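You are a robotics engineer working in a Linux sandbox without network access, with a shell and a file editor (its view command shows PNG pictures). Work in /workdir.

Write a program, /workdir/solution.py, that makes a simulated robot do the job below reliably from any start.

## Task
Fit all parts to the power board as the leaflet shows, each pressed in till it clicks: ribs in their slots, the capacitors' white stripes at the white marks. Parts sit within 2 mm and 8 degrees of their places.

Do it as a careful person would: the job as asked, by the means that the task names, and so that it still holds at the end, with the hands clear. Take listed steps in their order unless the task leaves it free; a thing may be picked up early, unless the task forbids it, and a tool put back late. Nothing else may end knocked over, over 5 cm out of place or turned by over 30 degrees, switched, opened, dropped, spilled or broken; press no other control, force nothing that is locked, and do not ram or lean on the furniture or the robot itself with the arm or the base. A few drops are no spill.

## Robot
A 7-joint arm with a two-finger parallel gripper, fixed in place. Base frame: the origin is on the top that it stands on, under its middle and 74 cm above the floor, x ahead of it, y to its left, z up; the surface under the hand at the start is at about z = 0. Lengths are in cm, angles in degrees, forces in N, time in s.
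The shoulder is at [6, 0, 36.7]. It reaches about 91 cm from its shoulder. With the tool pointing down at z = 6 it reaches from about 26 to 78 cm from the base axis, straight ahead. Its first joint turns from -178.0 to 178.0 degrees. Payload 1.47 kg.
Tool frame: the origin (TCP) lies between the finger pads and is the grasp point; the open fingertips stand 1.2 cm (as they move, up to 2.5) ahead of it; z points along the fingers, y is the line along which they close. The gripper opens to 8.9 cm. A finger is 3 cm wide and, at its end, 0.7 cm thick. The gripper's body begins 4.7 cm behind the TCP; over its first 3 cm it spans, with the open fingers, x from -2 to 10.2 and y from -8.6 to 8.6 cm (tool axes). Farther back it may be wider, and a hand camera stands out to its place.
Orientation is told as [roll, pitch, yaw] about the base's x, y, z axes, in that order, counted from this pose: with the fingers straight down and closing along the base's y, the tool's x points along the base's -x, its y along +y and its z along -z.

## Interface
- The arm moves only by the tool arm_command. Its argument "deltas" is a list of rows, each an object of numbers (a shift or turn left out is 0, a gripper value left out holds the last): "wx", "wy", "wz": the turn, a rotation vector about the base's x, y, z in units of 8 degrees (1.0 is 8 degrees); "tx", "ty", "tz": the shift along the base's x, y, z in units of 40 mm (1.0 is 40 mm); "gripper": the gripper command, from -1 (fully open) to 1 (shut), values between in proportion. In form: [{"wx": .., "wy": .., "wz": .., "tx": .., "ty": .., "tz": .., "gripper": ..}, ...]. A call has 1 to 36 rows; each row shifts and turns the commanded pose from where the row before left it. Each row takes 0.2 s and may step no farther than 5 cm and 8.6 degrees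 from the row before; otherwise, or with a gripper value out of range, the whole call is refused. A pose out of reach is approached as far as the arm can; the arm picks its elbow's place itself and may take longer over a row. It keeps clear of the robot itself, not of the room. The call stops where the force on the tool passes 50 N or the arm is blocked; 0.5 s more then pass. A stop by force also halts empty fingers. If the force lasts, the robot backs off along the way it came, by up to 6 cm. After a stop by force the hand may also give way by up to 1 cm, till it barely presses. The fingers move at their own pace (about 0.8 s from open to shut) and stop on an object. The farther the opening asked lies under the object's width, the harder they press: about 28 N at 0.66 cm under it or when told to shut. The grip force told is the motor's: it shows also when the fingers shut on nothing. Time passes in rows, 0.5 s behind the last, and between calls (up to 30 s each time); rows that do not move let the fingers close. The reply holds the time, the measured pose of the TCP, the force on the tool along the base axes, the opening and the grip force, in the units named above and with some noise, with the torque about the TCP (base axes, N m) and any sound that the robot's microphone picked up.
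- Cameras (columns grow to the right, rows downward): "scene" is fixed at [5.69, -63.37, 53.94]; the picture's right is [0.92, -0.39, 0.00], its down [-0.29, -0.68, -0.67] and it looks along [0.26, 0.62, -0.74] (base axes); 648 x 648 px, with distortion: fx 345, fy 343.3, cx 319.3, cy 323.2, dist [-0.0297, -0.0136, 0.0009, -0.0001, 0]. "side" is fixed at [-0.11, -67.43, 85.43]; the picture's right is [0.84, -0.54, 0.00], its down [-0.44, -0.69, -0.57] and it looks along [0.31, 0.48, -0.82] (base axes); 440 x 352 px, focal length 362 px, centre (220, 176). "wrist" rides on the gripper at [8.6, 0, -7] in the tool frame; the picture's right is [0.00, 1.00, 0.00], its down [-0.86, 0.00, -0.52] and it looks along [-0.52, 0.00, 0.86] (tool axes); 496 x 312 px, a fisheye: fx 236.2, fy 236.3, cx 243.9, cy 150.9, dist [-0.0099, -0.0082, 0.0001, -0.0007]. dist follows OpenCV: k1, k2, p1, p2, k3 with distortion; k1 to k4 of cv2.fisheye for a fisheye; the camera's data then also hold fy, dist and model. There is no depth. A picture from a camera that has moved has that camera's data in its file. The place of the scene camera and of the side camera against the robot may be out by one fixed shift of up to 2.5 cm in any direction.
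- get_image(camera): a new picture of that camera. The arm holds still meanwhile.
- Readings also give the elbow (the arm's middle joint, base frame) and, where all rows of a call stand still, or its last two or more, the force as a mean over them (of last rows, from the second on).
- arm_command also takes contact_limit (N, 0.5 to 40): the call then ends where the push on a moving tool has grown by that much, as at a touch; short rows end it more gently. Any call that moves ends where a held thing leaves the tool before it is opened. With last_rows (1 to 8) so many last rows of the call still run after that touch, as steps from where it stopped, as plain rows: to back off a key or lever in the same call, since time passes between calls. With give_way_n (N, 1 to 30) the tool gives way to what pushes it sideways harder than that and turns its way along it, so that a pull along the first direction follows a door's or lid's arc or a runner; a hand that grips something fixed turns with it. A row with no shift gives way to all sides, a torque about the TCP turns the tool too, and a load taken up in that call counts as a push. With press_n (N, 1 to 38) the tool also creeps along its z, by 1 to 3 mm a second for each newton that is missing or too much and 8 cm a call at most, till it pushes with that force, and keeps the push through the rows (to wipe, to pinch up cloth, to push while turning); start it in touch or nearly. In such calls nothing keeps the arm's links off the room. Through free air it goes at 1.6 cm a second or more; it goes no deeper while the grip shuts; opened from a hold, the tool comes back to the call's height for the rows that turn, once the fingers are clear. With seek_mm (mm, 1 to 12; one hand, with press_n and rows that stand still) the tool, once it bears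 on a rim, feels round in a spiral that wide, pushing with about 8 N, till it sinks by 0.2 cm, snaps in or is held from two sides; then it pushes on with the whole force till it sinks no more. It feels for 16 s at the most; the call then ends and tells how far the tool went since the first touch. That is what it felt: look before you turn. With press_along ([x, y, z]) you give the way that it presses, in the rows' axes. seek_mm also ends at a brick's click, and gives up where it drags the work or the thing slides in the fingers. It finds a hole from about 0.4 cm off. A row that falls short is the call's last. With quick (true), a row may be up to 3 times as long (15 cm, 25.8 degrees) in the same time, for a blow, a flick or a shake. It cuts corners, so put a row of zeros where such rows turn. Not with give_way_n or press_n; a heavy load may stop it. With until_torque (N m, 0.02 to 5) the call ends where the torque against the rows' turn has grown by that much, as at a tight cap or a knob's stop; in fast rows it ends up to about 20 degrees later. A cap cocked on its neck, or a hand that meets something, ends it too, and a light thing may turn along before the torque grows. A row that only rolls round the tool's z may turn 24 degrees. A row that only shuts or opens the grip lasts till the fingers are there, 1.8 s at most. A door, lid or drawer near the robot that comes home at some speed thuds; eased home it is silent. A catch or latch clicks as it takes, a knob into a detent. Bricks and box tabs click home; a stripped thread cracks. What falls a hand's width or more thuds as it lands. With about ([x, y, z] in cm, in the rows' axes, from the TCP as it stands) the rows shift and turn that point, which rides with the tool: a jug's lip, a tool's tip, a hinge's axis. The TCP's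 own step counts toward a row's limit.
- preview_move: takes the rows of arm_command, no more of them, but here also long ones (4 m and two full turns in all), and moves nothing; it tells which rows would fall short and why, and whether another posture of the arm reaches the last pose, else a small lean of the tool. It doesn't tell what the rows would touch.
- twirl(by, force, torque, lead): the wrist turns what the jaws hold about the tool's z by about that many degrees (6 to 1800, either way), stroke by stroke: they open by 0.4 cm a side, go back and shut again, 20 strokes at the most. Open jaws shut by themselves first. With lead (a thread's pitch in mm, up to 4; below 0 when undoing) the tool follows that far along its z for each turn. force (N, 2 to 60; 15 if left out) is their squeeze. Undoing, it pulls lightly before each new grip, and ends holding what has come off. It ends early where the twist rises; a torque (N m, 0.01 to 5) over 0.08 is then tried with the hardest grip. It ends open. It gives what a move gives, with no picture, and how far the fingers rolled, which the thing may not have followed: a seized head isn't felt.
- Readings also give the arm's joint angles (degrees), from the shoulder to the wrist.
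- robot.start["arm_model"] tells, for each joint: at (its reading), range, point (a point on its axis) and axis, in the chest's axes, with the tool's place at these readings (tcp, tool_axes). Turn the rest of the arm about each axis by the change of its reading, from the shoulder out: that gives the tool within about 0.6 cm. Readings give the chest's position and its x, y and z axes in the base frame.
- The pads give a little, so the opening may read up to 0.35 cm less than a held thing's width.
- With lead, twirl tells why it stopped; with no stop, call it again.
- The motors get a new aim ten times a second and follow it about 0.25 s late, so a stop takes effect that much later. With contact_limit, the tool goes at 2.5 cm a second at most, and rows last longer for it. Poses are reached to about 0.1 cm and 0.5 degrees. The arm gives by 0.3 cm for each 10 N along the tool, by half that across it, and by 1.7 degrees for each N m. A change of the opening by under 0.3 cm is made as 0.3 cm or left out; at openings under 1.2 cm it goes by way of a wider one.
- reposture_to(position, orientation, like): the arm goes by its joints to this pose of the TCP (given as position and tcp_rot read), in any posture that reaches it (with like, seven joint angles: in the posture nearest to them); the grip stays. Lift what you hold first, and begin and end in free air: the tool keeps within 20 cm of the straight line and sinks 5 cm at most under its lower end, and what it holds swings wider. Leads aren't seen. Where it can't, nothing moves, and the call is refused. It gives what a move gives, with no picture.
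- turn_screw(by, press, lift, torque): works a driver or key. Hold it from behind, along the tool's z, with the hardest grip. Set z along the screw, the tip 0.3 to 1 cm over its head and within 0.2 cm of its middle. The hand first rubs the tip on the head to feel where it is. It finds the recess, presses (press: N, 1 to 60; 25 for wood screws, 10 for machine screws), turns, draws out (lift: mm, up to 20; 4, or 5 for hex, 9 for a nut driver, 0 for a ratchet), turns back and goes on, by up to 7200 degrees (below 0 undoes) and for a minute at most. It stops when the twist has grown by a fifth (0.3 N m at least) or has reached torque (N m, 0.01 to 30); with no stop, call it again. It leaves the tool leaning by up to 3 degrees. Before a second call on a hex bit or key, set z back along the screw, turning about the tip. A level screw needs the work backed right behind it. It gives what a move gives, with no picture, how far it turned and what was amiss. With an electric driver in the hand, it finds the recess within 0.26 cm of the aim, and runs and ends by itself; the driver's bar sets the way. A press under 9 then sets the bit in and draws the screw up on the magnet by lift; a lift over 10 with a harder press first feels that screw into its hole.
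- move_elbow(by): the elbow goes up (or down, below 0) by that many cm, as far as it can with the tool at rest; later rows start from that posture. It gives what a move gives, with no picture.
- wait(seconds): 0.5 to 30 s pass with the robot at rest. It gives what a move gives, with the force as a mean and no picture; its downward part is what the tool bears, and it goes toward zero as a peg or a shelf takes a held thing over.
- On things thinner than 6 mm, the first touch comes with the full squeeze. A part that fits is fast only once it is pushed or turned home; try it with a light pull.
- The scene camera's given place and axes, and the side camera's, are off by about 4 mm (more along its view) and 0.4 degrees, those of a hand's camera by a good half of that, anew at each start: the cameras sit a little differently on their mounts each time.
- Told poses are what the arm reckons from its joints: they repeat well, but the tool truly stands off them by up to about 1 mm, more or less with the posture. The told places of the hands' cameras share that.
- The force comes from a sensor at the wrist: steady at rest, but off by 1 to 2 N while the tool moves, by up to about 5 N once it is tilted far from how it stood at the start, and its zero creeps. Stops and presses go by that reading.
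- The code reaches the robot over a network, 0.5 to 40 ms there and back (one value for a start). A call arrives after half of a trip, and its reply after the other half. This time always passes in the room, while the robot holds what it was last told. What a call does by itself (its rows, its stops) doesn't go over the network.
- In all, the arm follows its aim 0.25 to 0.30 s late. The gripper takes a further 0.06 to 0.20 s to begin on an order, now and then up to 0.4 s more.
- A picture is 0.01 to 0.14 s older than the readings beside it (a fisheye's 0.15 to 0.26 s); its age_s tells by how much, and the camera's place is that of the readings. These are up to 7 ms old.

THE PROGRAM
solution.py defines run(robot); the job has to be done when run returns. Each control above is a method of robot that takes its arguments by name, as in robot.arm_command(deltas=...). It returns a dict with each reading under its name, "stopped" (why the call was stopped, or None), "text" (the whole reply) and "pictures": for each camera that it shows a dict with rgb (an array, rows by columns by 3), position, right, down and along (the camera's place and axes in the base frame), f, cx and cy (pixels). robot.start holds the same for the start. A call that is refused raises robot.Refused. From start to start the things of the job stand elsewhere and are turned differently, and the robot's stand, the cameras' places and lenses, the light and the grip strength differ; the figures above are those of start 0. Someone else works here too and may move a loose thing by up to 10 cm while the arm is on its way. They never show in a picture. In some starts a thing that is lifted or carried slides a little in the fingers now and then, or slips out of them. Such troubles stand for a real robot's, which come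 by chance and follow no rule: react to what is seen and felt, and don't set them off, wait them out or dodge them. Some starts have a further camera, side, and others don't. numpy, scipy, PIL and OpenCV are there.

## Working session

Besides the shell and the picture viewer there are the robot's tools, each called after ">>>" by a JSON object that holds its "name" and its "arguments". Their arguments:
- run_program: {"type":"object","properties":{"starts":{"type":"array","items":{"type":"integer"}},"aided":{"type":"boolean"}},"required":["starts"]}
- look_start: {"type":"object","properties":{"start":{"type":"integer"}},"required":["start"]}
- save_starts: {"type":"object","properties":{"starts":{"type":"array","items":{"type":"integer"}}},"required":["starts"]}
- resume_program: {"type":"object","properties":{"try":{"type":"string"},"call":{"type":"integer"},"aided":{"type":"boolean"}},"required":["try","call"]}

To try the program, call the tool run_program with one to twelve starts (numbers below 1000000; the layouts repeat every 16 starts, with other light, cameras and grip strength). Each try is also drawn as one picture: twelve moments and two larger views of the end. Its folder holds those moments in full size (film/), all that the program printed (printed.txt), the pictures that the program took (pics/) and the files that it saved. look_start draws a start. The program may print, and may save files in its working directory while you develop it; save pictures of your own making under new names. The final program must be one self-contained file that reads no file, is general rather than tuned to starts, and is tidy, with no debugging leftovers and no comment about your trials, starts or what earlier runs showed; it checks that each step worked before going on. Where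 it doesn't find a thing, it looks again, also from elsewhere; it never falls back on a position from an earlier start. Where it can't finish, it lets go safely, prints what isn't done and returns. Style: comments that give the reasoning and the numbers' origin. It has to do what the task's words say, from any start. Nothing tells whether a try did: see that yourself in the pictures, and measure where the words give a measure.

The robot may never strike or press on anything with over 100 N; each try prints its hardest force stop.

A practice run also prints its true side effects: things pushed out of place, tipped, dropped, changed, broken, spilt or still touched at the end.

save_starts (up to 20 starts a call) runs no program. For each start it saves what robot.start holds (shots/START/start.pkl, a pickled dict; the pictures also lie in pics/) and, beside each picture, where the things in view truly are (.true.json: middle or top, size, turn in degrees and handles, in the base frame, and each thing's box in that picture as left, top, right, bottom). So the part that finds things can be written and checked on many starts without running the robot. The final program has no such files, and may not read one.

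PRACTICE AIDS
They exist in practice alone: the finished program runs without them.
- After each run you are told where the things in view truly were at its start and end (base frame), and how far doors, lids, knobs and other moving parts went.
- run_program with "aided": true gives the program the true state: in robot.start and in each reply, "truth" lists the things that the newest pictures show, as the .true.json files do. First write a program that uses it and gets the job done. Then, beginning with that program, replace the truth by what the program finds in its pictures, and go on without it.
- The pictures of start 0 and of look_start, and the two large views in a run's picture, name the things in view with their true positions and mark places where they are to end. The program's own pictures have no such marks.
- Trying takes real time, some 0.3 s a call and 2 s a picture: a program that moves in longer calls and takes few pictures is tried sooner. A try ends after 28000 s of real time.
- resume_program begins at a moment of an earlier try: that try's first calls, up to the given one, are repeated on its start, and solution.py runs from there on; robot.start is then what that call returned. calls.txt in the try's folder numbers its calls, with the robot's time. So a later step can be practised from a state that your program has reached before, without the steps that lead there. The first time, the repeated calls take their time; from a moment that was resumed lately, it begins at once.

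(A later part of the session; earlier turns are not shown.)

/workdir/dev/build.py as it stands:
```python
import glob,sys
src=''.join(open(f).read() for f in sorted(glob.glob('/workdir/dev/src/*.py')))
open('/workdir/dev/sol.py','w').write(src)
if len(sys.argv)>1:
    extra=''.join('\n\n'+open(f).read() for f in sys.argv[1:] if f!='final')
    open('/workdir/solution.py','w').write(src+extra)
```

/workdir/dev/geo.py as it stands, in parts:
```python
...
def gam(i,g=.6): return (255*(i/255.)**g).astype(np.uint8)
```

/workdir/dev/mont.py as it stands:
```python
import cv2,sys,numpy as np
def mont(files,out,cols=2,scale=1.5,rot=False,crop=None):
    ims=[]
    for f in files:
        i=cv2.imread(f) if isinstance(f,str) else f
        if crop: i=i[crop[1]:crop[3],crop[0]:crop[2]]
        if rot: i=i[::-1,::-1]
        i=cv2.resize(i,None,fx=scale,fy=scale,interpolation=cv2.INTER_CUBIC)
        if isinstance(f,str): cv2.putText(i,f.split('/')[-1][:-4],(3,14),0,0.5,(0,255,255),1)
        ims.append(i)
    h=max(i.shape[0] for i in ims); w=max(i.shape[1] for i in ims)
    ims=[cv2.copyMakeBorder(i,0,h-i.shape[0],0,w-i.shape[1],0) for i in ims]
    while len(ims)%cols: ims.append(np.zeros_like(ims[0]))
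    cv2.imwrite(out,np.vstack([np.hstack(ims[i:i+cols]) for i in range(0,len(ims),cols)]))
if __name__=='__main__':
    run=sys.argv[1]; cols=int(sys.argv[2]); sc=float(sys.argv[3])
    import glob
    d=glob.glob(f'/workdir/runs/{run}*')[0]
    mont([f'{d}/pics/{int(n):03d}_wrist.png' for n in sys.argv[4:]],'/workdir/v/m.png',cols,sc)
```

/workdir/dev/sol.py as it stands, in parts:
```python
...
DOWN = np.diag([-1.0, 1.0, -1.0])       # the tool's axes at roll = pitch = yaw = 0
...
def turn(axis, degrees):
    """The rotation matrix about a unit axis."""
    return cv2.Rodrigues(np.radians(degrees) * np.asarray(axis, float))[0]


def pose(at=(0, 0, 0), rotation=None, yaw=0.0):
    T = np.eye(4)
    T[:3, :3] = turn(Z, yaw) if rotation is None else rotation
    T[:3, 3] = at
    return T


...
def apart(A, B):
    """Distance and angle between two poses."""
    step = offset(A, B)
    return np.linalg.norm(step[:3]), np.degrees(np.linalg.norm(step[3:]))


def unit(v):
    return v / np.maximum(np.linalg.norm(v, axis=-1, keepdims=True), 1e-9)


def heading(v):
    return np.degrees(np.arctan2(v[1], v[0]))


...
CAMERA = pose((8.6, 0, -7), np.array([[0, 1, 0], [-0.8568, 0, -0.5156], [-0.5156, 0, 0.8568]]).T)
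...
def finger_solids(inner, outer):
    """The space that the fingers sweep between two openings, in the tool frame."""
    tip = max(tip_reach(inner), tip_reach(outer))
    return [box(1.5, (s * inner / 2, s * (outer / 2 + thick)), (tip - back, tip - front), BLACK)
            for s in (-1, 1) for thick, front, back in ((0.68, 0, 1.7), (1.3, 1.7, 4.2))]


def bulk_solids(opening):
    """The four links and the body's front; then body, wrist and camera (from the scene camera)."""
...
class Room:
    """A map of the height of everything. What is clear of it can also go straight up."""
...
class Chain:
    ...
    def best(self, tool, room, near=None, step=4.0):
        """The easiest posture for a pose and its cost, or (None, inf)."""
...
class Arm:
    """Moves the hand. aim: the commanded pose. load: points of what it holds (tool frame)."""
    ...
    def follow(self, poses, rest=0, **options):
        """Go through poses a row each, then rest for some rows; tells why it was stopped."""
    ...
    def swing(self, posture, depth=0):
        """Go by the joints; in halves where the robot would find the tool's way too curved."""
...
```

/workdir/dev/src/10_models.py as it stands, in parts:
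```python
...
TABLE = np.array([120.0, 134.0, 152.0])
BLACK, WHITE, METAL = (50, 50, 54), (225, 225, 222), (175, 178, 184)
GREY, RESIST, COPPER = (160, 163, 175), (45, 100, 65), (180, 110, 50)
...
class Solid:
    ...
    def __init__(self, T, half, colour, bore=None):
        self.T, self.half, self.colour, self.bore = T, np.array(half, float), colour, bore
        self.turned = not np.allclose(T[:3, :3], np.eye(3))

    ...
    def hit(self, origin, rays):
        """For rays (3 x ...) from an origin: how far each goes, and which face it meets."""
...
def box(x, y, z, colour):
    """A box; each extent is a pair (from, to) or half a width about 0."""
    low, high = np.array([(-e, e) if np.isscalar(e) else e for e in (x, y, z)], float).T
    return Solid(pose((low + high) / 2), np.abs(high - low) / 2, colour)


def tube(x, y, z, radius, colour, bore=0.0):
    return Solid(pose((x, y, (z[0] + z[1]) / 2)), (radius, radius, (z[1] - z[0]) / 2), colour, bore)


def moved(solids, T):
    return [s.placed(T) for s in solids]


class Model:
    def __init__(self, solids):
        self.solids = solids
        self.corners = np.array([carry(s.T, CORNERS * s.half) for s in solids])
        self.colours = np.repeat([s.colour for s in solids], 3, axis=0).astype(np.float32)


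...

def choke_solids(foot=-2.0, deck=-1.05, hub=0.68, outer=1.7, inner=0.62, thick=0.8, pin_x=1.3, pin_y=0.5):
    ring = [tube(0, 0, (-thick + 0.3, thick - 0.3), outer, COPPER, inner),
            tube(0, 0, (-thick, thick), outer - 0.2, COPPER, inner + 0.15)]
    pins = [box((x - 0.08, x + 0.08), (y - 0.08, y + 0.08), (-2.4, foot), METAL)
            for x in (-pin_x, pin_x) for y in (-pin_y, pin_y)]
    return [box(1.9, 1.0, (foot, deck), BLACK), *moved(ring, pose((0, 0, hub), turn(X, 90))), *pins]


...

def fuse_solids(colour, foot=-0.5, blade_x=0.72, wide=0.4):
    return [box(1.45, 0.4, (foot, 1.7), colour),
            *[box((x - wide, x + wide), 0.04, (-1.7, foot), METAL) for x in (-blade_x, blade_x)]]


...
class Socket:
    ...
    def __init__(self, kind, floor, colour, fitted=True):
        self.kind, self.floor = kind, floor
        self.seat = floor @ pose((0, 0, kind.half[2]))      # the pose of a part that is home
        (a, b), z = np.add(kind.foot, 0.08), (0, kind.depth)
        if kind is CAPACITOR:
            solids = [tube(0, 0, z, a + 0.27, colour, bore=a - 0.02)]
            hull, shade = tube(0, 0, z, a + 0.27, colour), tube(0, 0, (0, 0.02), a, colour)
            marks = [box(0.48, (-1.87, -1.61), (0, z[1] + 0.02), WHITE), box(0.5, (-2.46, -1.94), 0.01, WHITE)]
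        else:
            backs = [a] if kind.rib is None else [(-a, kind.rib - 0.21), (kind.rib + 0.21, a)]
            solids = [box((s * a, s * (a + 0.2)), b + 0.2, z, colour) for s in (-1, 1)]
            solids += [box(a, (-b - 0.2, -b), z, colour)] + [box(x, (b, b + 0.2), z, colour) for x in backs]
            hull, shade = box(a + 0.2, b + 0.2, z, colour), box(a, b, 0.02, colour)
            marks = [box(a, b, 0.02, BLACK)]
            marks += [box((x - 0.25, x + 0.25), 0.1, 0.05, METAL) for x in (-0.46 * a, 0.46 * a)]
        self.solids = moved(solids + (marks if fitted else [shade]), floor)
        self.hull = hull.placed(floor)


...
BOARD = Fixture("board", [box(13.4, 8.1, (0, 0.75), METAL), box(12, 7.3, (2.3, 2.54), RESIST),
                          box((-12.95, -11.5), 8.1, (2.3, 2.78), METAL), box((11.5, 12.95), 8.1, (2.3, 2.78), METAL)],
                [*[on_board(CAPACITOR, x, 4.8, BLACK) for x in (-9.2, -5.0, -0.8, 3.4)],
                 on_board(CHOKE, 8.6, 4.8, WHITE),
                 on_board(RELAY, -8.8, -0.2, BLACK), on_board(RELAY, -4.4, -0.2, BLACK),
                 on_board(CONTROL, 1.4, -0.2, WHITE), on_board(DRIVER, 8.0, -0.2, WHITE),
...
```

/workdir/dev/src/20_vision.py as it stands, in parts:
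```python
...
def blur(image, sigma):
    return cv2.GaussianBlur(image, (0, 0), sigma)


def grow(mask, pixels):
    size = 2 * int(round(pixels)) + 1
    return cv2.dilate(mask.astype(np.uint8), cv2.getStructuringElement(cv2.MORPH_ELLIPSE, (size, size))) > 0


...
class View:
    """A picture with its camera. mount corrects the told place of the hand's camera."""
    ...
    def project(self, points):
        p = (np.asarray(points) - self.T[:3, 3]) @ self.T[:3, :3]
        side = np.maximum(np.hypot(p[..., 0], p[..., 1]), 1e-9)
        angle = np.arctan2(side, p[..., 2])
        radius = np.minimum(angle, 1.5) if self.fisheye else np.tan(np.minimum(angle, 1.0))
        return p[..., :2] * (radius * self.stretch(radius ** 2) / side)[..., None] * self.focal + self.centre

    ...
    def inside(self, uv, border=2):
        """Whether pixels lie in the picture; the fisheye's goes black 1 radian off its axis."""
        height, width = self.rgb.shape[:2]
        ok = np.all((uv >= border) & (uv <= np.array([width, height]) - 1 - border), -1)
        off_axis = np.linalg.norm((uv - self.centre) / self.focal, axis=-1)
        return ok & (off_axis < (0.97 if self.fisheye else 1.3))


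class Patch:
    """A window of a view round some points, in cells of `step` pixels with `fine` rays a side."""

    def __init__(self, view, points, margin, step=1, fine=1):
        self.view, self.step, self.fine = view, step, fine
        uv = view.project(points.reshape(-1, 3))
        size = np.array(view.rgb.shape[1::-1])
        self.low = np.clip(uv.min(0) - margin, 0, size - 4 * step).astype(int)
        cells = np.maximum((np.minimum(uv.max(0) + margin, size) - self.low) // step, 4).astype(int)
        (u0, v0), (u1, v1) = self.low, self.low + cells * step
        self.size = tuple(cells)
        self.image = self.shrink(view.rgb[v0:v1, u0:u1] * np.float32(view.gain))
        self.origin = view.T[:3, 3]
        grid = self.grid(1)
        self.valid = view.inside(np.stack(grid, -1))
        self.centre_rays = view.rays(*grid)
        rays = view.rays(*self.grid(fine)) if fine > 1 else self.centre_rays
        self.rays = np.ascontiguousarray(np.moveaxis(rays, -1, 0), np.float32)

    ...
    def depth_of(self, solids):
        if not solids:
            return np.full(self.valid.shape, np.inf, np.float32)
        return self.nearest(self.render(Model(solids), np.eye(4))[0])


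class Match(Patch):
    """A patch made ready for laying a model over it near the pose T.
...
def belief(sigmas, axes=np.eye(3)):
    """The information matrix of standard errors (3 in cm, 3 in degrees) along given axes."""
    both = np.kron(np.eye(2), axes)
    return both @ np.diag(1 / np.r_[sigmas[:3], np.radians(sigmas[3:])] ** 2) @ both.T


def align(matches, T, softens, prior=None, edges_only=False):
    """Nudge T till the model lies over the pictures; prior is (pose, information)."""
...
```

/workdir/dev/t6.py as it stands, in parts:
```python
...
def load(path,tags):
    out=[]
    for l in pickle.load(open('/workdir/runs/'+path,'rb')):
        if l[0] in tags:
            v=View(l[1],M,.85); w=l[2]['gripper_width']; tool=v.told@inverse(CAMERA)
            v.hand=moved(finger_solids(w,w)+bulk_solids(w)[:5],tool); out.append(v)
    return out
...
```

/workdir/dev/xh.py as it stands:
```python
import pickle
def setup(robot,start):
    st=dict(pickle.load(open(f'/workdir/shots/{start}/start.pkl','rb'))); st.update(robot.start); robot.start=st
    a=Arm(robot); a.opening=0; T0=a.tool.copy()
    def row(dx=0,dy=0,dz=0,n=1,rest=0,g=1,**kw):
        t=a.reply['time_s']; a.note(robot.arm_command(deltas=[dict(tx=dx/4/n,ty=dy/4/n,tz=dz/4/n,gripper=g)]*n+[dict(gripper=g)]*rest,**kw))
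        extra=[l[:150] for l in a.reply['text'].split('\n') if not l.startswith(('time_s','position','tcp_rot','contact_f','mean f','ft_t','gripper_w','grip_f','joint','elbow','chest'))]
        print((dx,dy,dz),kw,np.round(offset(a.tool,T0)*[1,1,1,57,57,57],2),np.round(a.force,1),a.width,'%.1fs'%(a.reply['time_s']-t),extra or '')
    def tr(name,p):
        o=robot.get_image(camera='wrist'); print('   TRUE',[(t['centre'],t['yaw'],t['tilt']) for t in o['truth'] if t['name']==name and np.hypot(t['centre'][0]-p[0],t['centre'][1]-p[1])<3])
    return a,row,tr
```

View /workdir/v/m.png

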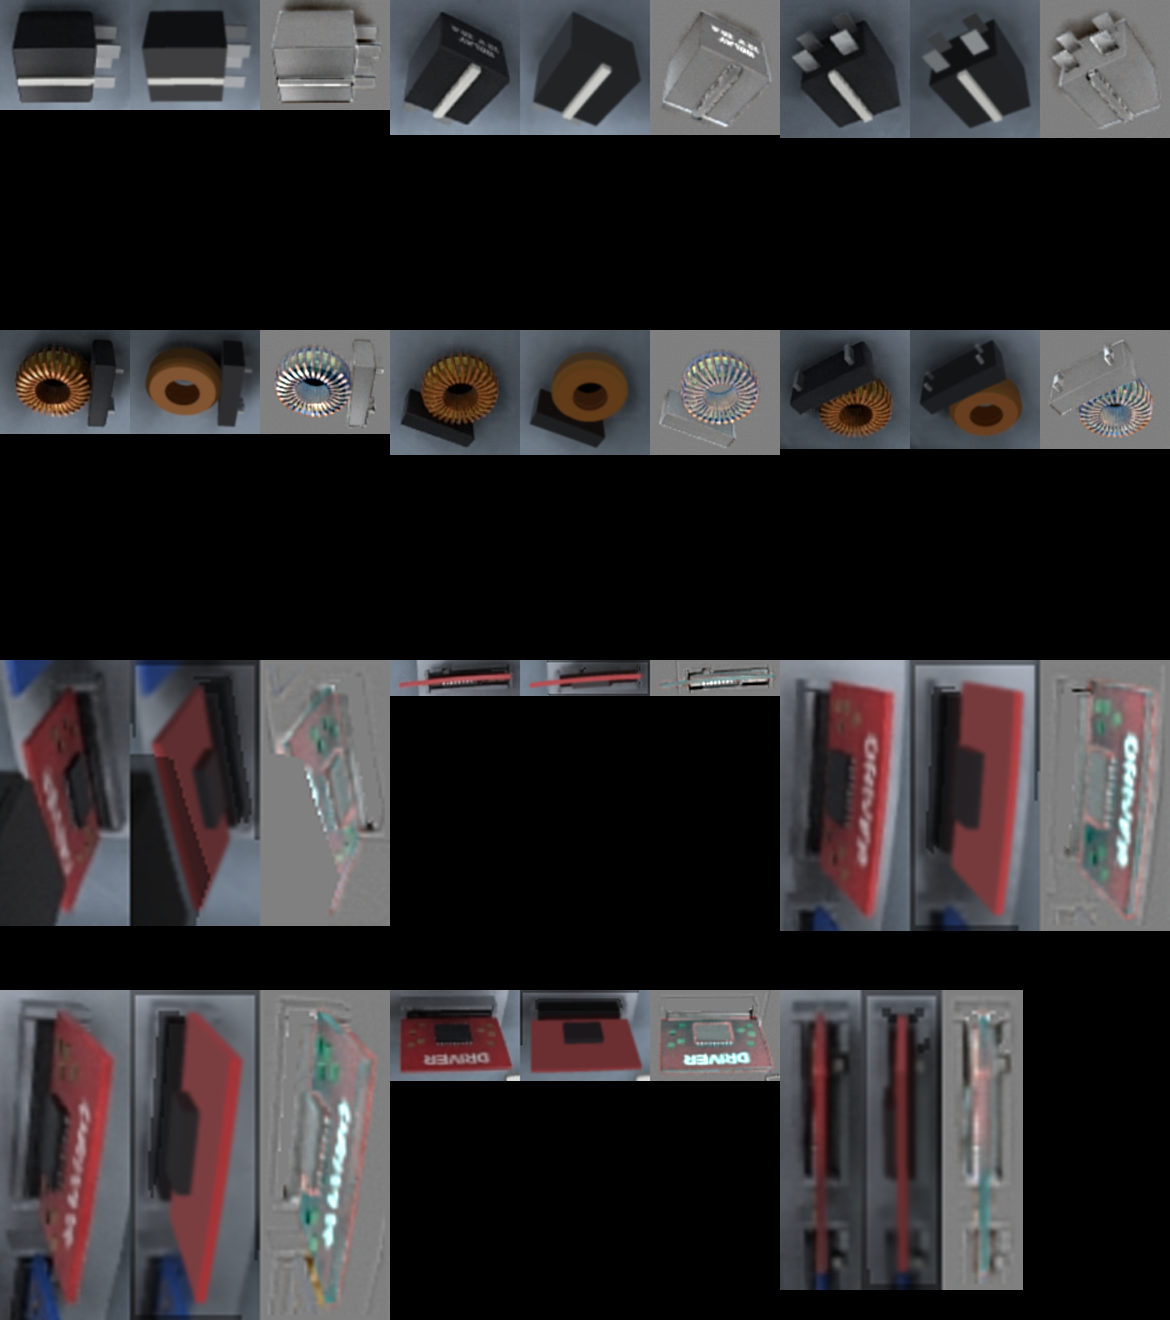

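```bash
cd /workdir/dev && cat > t7.py <<'E'
from t6 import *
import geo
V=load('004_start15/log.pkl',['driver card held','driver card pre'])+load('005_start15/log.pkl',['card hover','card over','card left'])
ims=[geo.gam(v.rgb[r:r+110,204:284,::-1].copy(),.6) for v,r in zip(V,(125,125,85,125,85))]
mont(ims,'/workdir/v/m.png',5,3.6,rot=True)
E
python3 t7.py
```

```text
(no output)
```

View /workdir/v/m.png

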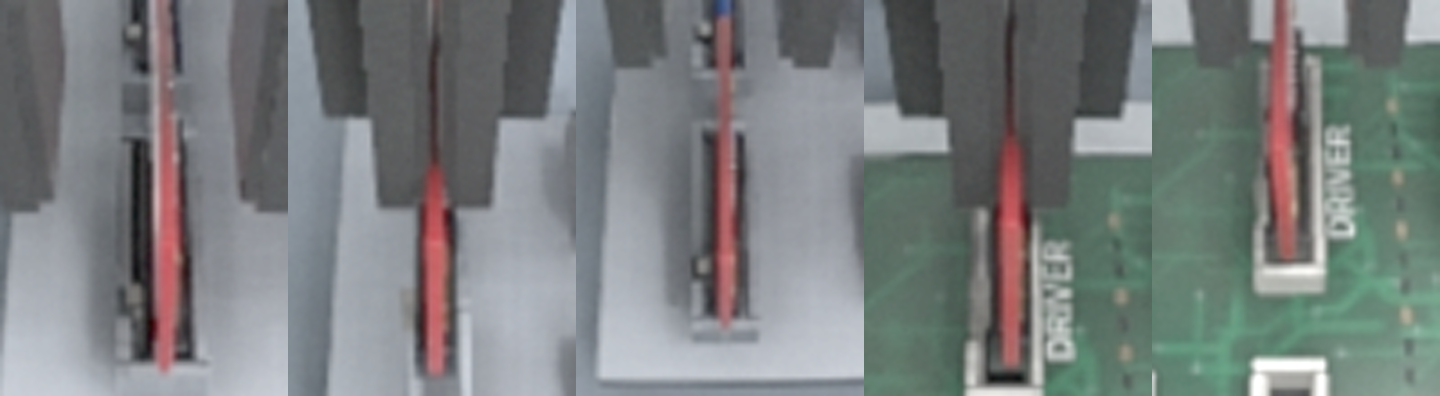

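```bash
cd /workdir/dev && cat > x2.py <<'E'
def run(robot):
    a,row,tr=setup(robot,15); p=(28,-33.8); n='driver card'
    row(dz=-1,n=8,contact_limit=3); row(rest=6,press_n=12,give_way_n=1,press_along=[0,0,-1]); tr(n,p)
    row(rest=6,press_n=1,give_way_n=1);row(rest=1); row(dz=.7,rest=1)
    row(dx=.1,dy=.15,rest=1);row(dz=-1,n=8,contact_limit=3)
    row(rest=6,press_n=15,seek_mm=3); tr(n,p)
    row(rest=6,press_n=22,give_way_n=1); tr(n,p); row(rest=6,press_n=30,give_way_n=1);  tr(n,p)
    row(rest=4,press_n=1,give_way_n=1); row(rest=2); row(g=.7,rest=1); row(rest=2,g=.7); row(dz=3,g=.7,rest=1); tr(n,p)
E
python3 build.py xh.py x2.py
```

```text
(no output)
```

>>> {"name": "resume_program", "arguments": {"try": "005_start15", "call": 89, "aided": true}}

```text
start 15: the program ran to its end; ended at 125 s after 20 calls; force stops 0; side effects: none; picture: runs/008_start15/film.png
truly, at the start (base frame, cm): capacitor middle [65.8, -52.0, 1.5], turned 67.0 degrees; capacitor middle [59.8, -39.0, 3.4], turned 125.0 degrees; capacitor middle [51.2, -38.6, 1.5], turned 0.0 degrees; capacitor middle [70.5, -28.7, 1.5], turned 169.0 degrees; ring choke middle [30.7, -20.0, 0.9], turned 38.0 degrees; relay middle [47.1, -10.9, 1.3], turned 22.0 degrees; relay middle [47.8, -21.4, 1.3], turned -127.0 degrees; control card middle [5.7, -38.8, 3.2], turned 171.0 degrees; driver card middle [12.0, -39.8, 3.2], turned 171.0 degrees; orange fuse middle [12.7, -35.4, 2.6], turned 171.0 degrees; orange fuse middle [7.0, -30.5, 2.6], turned 171.0 degrees; yellow fuse middle [6.4, -34.4, 2.6], turned 171.0 degrees; orange fuse middle [13.3, -31.4, 2.6], turned 171.0 degrees; short terminal block middle [15.0, -23.9, 1.5], turned 147.0 degrees; long terminal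 block middle [23.0, -44.1, 1.1], turned -179.0 degrees; power board leaflet middle [37.0, -56.8, 13.3], turned -180.0 degrees
truly, at the end (base frame, cm): capacitor middle [65.8, -52.0, 1.5], turned 67.0 degrees; capacitor middle [41.0, -38.6, 5.4], turned 178.0 degrees; capacitor middle [51.2, -38.6, 1.5], turned 0.0 degrees; capacitor middle [70.5, -28.7, 1.5], turned 169.0 degrees; ring choke middle [30.7, -20.0, 0.9], turned 38.0 degrees; relay middle [49.0, -13.6, 1.9], turned 35.0 degrees; relay middle [47.8, -21.4, 1.3], turned -127.0 degrees; control card middle [5.7, -38.8, 3.2], turned 171.0 degrees; driver card middle [28.0, -34.0, 4.7], turned 180.0 degrees; orange fuse middle [12.7, -35.4, 2.6], turned 171.0 degrees; orange fuse middle [7.0, -30.5, 2.6], turned 171.0 degrees; yellow fuse middle [6.4, -34.4, 2.6], turned 171.0 degrees; orange fuse middle [13.3, -31.4, 2.6], turned 171.0 degrees; short terminal block middle [15.1, -23.9, 1.5], turned 147.0 degrees; long terminal block middle [23.0, -44.1, 1.1], turned -179.0 degrees; kitting block middle [9.8, -32.9, 1.4], turned 171.0 degrees
(0, 0, -1) {'contact_limit': 3} [-0.05 -0.08 -0.44  0.    0.1   0.  ] [-1.1 -0.4 -0.1] 0.21 1.6s ["stopped in row 5: the force on the tool changed by as much as was asked; the commanded pose now lies on the row's line, as far along as the tool got"]
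(0, 0, 0) {'press_n': 12, 'give_way_n': 1, 'press_along': [0, 0, -1]} [-0.09 -0.13 -0.91 -0.2  -0.2   0.1 ] [-1.7  1.2  8.8] 0.21 2.0s 
   TRUE [([28.0, -34.0, 5.1], 180.0, 0)]
(0, 0, 0) {'press_n': 1, 'give_way_n': 1} [-0.11 -0.06 -0.91 -0.3  -0.4   0.1 ] [ 1.6 -1.4  1.9] 0.21 2.0s 
(0, 0, 0) {} [-0.11 -0.07 -0.91 -0.3  -0.4   0.1 ] [ 0.4 -1.   0.6] 0.21 1.0s 
(0, 0, 0.7) {} [-0.1  -0.02 -0.27 -0.2  -0.2   0.1 ] [ 0.1 -0.2 -0.1] 0.21 1.0s 
(0.1, 0.15, 0) {} [-0.01  0.05 -0.28 -0.2  -0.3   0.1 ] [ 0.  -0.2 -0.1] 0.21 1.0s 
(0, 0, -1) {'contact_limit': 3} [ 0.    0.15 -0.44 -0.2  -0.2   0.1 ] [ 0.  -0.3  0.3] 0.21 1.4s ["stopped in row 4: the force on the tool changed by as much as was asked; the commanded pose now lies on the row's line, as far along as the tool got"]
(0, 0, 0) {'press_n': 15, 'seek_mm': 3} [-0.1  -0.14 -1.31  0.1  -0.7   0.2 ] [-0.4  0.8  7.7] 0.21 6.3s ['the tool went since the first touch: [-0.13, -0.23, -0.9]', 'heard: snap', 'stopped in row 7: it sank and bears again, or is held from two sides; the commanded pose is now the measured one']
   TRUE [([28.0, -34.0, 4.7], 180.0, 1)]
(0, 0, 0) {'press_n': 22, 'give_way_n': 1} [-0.06 -0.14 -1.34 -0.   -0.2   0.2 ] [-1.5  2.9 18.8] 0.21 2.1s 
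   TRUE [([28.0, -34.0, 4.7], 180.0, 0)]
(0, 0, 0) {'press_n': 30, 'give_way_n': 1} [-0.06 -0.12 -1.34 -0.3  -0.3   0.2 ] [-1.1  1.6 29.3] 0.21 2.0s 
   TRUE [([28.0, -34.0, 4.7], 180.0, 0)]
(0, 0, 0) {'press_n': 1, 'give_way_n': 1} [-0.07  0.01 -1.36 -0.8  -0.4   0.2 ] [ 3.  -3.7  6.3] 0.21 1.6s 
(0, 0, 0) {} [-0.07  0.01 -1.36 -0.8  -0.4   0.2 ] [ 0.9 -1.9  4.9] 0.21 1.2s 
(0, 0, 0) {} [-0.07  0.01 -1.36 -0.8  -0.4   0.2 ] [ 0.1 -0.3 -0.1] 1.28 1.6s 
(0, 0, 0) {} [-0.07  0.01 -1.36 -0.8  -0.4   0.2 ] [ 0.1 -0.3 -0.2] 1.28 1.2s 
(0, 0, 3) {} [-0.18  0.2   1.42 -0.4  -0.4   0.2 ] [ 0.1 -0.1 -0.2] 1.28 1.0s 
   TRUE [([28.0, -34.0, 4.7], 180.0, 2)]
```

```bash
cd /workdir/dev
python3 - <<'E'
s=open('src/10_models.py').read()
a=s.index('def choke_solids'); b=s.index('def fuse_solids')
s=s[:a]+'''def choke_solids():
    ring = [tube(0, 0, (-0.4, 0.4), 1.78, COPPER, bore=0.76), tube(0, 0, (-0.72, 0.72), 1.53, COPPER, bore=0.82)]
    pins = [box((x - 0.08, x + 0.08), (y - 0.08, y + 0.08), (-2.4, -2.0), METAL)
            for x in (-1.33, 1.33) for y in (-0.41, 0.41)]
    return [box(1.9, 1.0, (-2.0, -1.13), BLACK), *moved(ring, pose((0, 0, 0.61), turn(X, 90))), *pins]


def relay_solids():
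    blades = [box((x - 0.31, x + 0.31), (y - 0.05, y + 0.05), (-1.93, -1.0), METAL)
              for x in (-0.81, 0.81) for y in (-0.6, 0.6)]
    return [box(1.4, 1.2, (-1.02, 1.89), BLACK), box(0.17, (1.1, 1.43), (-0.99, 1.81), WHITE), *blades]


def card_solids(colour):
    """The card, its plug, the chip on its front and the rib on the plug's back."""
    return [box(2.6, 0.1, (-1.1, 2.3), colour), box(2.2, 0.35, (-2.3, -1.1), BLACK),
            box(0.95, (-0.4, 0), (-0.47, 0.73), BLACK), box((-1.35, -1.05), (0.35, 0.55), (-2.3, -1.15), GREY)]


'''+s[b:]
s=s.replace('''        self.seat = floor @ pose((0, 0, kind.half[2]))      # the pose of a part that is home
''','''        # The pose of a part that is home: in the board its foot goes 0.14 under the top.
        self.seat = floor @ pose((0, 0, kind.half[2] - 0.14 * fitted))
''')
open('src/10_models.py','w').write(s)
E
cat > src/40_find.py <<'E'


# ------------------------------------------------------------------ finding fixtures

PLAN_CELL, PLAN_SPAN = 0.5, 100
PLAN = np.stack(np.meshgrid(*[np.arange(-PLAN_SPAN, PLAN_SPAN, PLAN_CELL)] * 2, indexing="ij"), -1)


def plan_view(views, height):
    """The plane at a height as the views show it from above, and where any shows it."""
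    points = np.dstack([PLAN, np.full(PLAN.shape[:2], height)])
    total, weights = 0, 1e-30
    for view in views:
        uv = view.project(points).astype(np.float32)
        open_sight = np.ones(view.rgb.shape[:2], np.uint8)
        if view.hand:
            open_sight[:] = ~grow(np.isfinite(Patch(view).depth_of(view.hand)), 3)
        seen = view.inside(uv) & (cv2.remap(open_sight, uv, None, cv2.INTER_NEAREST) > 0)
        away = view.T[:3, 3] - points
        weight = seen * (unit(away)[..., 2] * view.focal[0] / np.linalg.norm(away, axis=-1)) ** 8
        total = total + weight[..., None] * cv2.remap(blur(view.image, 0.8), uv, None, cv2.INTER_LINEAR)
        weights = weights + weight
    return (total / weights[..., None]).astype(np.float32), weights > 1e-6


def gain_of(view):
    """The factors that bring the table's colour to TABLE. It fills most of the arm's reach."""
    plan, seen = plan_view([view], 0)
    near = seen & (PLAN[..., 0] > 15) & (np.hypot(PLAN[..., 0], PLAN[..., 1]) < 75)
    colours = plan[near] / view.gain
    colour = np.median(colours, 0)
    for within in (0.25, 0.12, 0.06):
        # Of like hue, whether in light or in shade.
        ratio = np.log((colours + 1) / colour)
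        alike = (np.ptp(ratio, axis=1) < within) & (np.abs(ratio.mean(1)) < 0.4)
        colour = np.median(colours[alike], 0) if alike.any() else colour
    return TABLE / colour


def top_view(model, yaw, radius):
    """A model's colours from above, on the table, and where it or a rim round it lies."""
    n = int(radius / PLAN_CELL)
    x, y = np.mgrid[-3 * n - 1:3 * n + 2, -3 * n - 1:3 * n + 2] * PLAN_CELL / 3
    drop, colours = np.full(x.shape, np.inf), np.tile(np.float32(TABLE), x.shape + (1,))
    for solid in moved(model.solids, pose(yaw=yaw)):
        t, _ = solid.hit((x, y, 100.0), np.float32(-Z).reshape(3, 1, 1))
        colours[t < drop], drop = solid.colour, np.minimum(t, drop)
    return cv2.resize(colours, (2 * n + 1,) * 2, interpolation=cv2.INTER_AREA), grow(np.isfinite(drop)[1::3, 1::3], 3)


def best_places(model, plan, allowed, features, count):
    """The poses at which the model's top view is most like the plan view, with their likeness."""
    colours, region = top_view(model, 0, 19)
    pattern, image = features(colours), features(plan)
    pattern = (pattern - pattern[region].mean(0)) * region[..., None]
    n, found = len(region) // 2, []
    for yaw in range(0, 360, 5):
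        spin = cv2.getRotationMatrix2D((n, n), yaw, 1)
        turned, mask = (cv2.warpAffine(np.float32(a), spin, region.shape) for a in (pattern, region))
        cross = sum(cv2.filter2D(image[..., c], -1, turned[..., c]) for c in range(image.shape[2]))
        spread = cv2.filter2D(np.sum(image ** 2, -1), -1, mask) - np.sum(cv2.filter2D(image, -1, mask) ** 2, -1) / mask.sum()
        # A faint likeness doesn't count: the picture must vary about as much as the pattern.
        likeness = 2 * cross / (spread + np.sum(turned ** 2)) * allowed
        at = np.unravel_index(likeness.argmax(), likeness.shape)
        found.append((likeness[at], pose((*PLAN[at], 0), yaw=yaw)))
    places = []
    for likeness, T in sorted(found, key=lambda f: -f[0]):
        if all(apart(T, other)[0] > 6 or apart(T, other)[1] > 40 for _, other in places):
            places.append((likeness, T))
    return places[:count]


def shade_and_hue(image):
    """Brightness, and colour, which counts for more since light and shade leave it alone."""
    r, g, b = np.moveaxis(np.log(image + 20), -1, 0)
    return np.dstack([(r + g + b) / 3, 2 * (g - r), 2 * (b - g)])


FLAT = belief([100, 100, 0.02, 0.05, 0.05, 1000])       # what stands on the table
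E
python3 - <<'E'
s=open('/workdir/dev/src/20_vision.py').read()
s=s.replace('''    def __init__(self, view, points, margin, step=1, fine=1):
        self.view, self.step, self.fine = view, step, fine
        uv = view.project(points.reshape(-1, 3))
        size = np.array(view.rgb.shape[1::-1])
''','''    def __init__(self, view, points=None, margin=0, step=1, fine=1):
        self.view, self.step, self.fine = view, step, fine
        size = np.array(view.rgb.shape[1::-1])
        uv = np.array([0 * size, size]) if points is None else view.project(points.reshape(-1, 3))
''')
open('/workdir/dev/src/20_vision.py','w').write(s)
E
python3 build.py; cat > t8.py <<'E'
from t_util import *
TR=pickle.load(open('truth.pkl','rb')); out={}; ims=[]
for s in range(16):
    d=pickle.load(open(f'/workdir/shots/{s}/start.pkl','rb')); t=time.time()
    V={k:View(p) for k,p in d['pictures'].items()}; a=Arm(type('R',(),{'start':d}))
    V['wrist'].hand=moved(finger_solids(8.88,8.88)+bulk_solids(8.88)[:5],a.tool)
    for v in V.values(): v.gain=gain_of(v)
    plan,seen=plan_view([V['scene']],2.5); plan[~seen]=TABLE
    r=np.hypot(PLAN[...,0],PLAN[...,1])
    P=best_places(BOARD,plan,seen&(r>20)&(r<85),shade_and_hue,3)
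    fs=[align([Match(V['scene'],BOARD,T,slack=1)],T,[1.5,1,1,0,0],(T,FLAT)) for _,T in P]
    print(s,[(round(float(l),2),np.round(f.T[:2,3]).tolist(),round(heading(f.T[:3,0])),round(float(f.share),2)) for (l,T),f in zip(P,fs)],'tcp',np.round(d['position']),np.round(V['scene'].gain,2),np.round(V['wrist'].gain,2),'%.1f'%(time.time()-t))
    out[s]=fs[0].T
pickle.dump(out,open('boards.pkl','wb'))
E
python3 t8.py
```

```text
0 [(0.63, [32.0, -29.0], -90, 0.51), (0.48, [33.0, -29.0], 94, 0.69), (0.45, [22.0, 22.0], -5, 0.79)] tcp [ 34. -24.  32.] [1.13 1.15 1.21] [0.95 0.97 1.01] 5.0
1 [(0.59, [25.0, -23.0], -136, 0.65), (0.44, [25.0, -23.0], 44, 0.74), (0.44, [66.0, 10.0], -45, 0.36)] tcp [49.  3. 29.] [1.11 1.17 1.21] [1.39 1.37 1.35] 5.4
2 [(0.45, [22.0, 19.0], 95, 0.55), (0.44, [22.0, 19.0], -85, 0.55), (0.37, [26.0, 15.0], 175, 0.44)] tcp [47.  3. 31.] [1.23 1.23 1.25] [0.94 0.96 1.02] 5.4
3 [(0.62, [34.0, 40.0], -90, 0.59), (0.49, [34.0, 40.0], 90, 0.63), (0.39, [30.0, 36.0], 5, 1.23)] tcp [24. 29. 25.] [1.1  1.18 1.28] [1.27 1.35 1.48] 5.6
4 [(0.42, [22.0, 20.0], -85, 0.36), (0.42, [22.0, 21.0], 100, 0.37), (0.4, [32.0, -33.0], 180, 0.71)] tcp [ 34. -32.  36.] [1.14 1.09 1.03] [1.18 1.18 1.17] 5.3
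5 [(0.66, [45.0, 5.0], -135, 0.35), (0.54, [45.0, 5.0], 45, 0.49), (0.46, [-5.0, 26.0], 95, 0.2)] tcp [44. 30. 35.] [1.03 1.08 1.12] [0.94 0.89 0.88] 5.5
6 [(0.37, [39.0, 58.0], 95, 0.36), (0.36, [39.0, 57.0], -85, 0.37), (0.35, [35.0, 62.0], -5, 0.53)] tcp [  7. -38.  27.] [1.18 1.11 1.05] [0.98 0.88 0.81] 5.3
7 [(0.55, [32.0, -34.0], 180, 0.52), (0.43, [32.0, -34.0], -4, 0.76), (0.33, [22.0, 19.0], 100, 0.52)] tcp [ 36. -33.  30.] [0.97 1.02 1.09] [1.1  1.09 1.1 ] 5.5
8 [(0.5, [45.0, -4.0], -135, 0.67), (0.41, [26.0, 53.0], -45, 0.72), (0.41, [25.0, 53.0], 135, 0.74)] tcp [ 44. -15.  30.] [1.12 1.09 1.04] [0.97 0.95 0.93] 5.6
9 [(0.72, [34.0, 30.0], -90, 0.41), (0.54, [34.0, 30.0], 90, 0.56), (0.36, [30.0, 26.0], 5, 0.85)] tcp [12. 40. 26.] [0.97 0.95 0.94] [1.16 1.17 1.16] 5.8
10 [(0.52, [50.0, 7.0], -135, 0.57), (0.42, [50.0, 7.0], 45, 0.73), (0.37, [-8.0, 37.0], -30, 0.74)] tcp [31. 24. 28.] [1.12 1.06 1.05] [0.93 0.9  0.9 ] 5.6
11 [(0.44, [42.0, -33.0], 180, 0.82), (0.4, [26.0, 16.0], -5, 0.39), (0.4, [11.0, 45.0], 95, 0.46)] tcp [42.  5. 32.] [1.07 1.11 1.12] [0.92 0.93 0.93] 5.6
12 [(0.42, [40.0, 35.0], -1, 0.6), (0.42, [11.0, -69.0], -85, 0.53), (0.41, [11.0, -69.0], 95, 0.52)] tcp [41. 34. 36.] [1.03 0.99 0.95] [1.15 1.1  1.06] 5.6
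13 [(0.55, [34.0, -29.0], 180, 0.56), (0.46, [34.0, -29.0], -4, 0.72), (0.43, [22.0, 73.0], -95, 0.49)] tcp [46.  6. 34.] [1.18 1.21 1.24] [1.03 1.06 1.08] 5.7
14 [(0.37, [39.0, 19.0], -95, 0.47), (0.35, [39.0, 45.0], 95, 0.28), (0.35, [39.0, 19.0], 85, 0.47)] tcp [46.  2. 28.] [0.98 1.04 1.09] [1.15 1.15 1.1 ] 5.6
15 [(0.55, [37.0, -35.0], 175, 0.39), (0.45, [37.0, -35.0], -5, 0.52), (0.37, [37.0, -33.0], -145, 0.76)] tcp [ 34. -38.  32.] [0.84 0.86 0.91] [0.75 0.76 0.79] 5.5
```

```bash
cd /workdir/dev && python3 - <<'E'
from t_util import *
mont([f'/workdir/shots/{s}/pics/000_scene.png' for s in (2,4,6,14,11,12)],'/workdir/v/m.png',3,.66)
E
```

```text
(no output)
```

View /workdir/v/m.png

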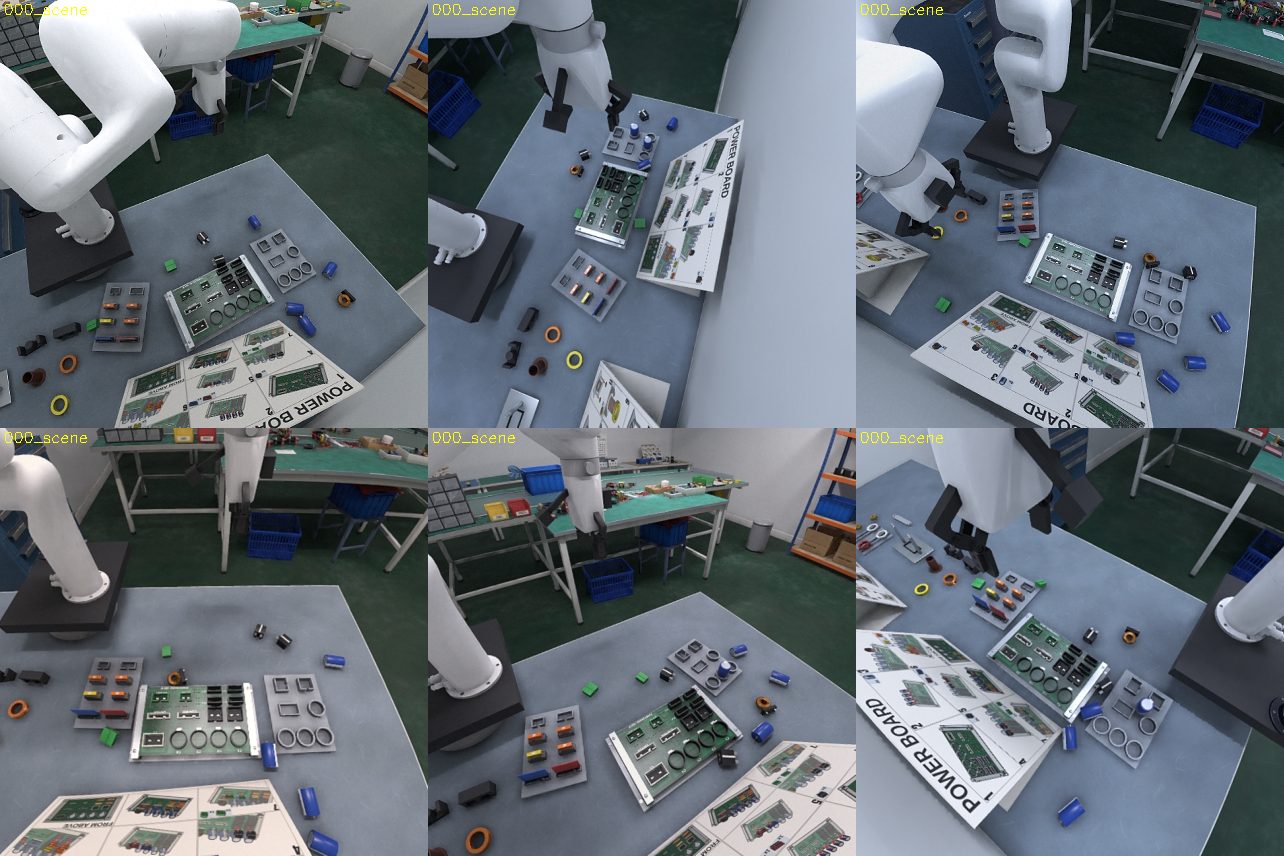

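```bash
cd /workdir/dev && cat > src/35_eye.py <<'E'


def looking(target, distance, yaw, slant, above=0.0):
    """The tool pose whose camera sees a point from a distance, along a line that runs towards
    yaw and is slant off the vertical, `above` degrees over the picture's middle."""
    sight = turn(Z, yaw) @ turn(Y, -slant) @ -Z
    R = turn(Z, yaw) @ turn(Y, 31 - slant - above) @ DOWN       # the camera leans in by 31 degrees
    return pose(np.asarray(target) - distance * sight - R @ CAMERA[:3, 3], R)
E
cat > x3.py <<'E'
import pickle
def run(robot):
    a=Arm(robot); log=[]; room=Room([box((-15,13),(-14,20),(0,10),GREY)])
    sign=1 if a.joints[0]>0 else -1
    for az,rad,slant in [(sign*z,46,-9) for z in(78,39,0,-39,-78)]+[(sign*z,40,18) for z in(-60,0,60)]:
        T=looking(a.chain.shoulder*[1,1,0]+turn(Z,az)@[rad,0,43],0,az+180,slant)
        q,c=a.chain.best(T,room,None,1.); a.swing(q); a.follow([],rest=1)
        o=robot.get_image(camera='wrist'); log.append(('sweep',o['pictures']['wrist'],dict(a.reply),o['truth']))
    pickle.dump(log,open('log.pkl','wb'))
E
python3 build.py x3.py
```

```text
(no output)
```

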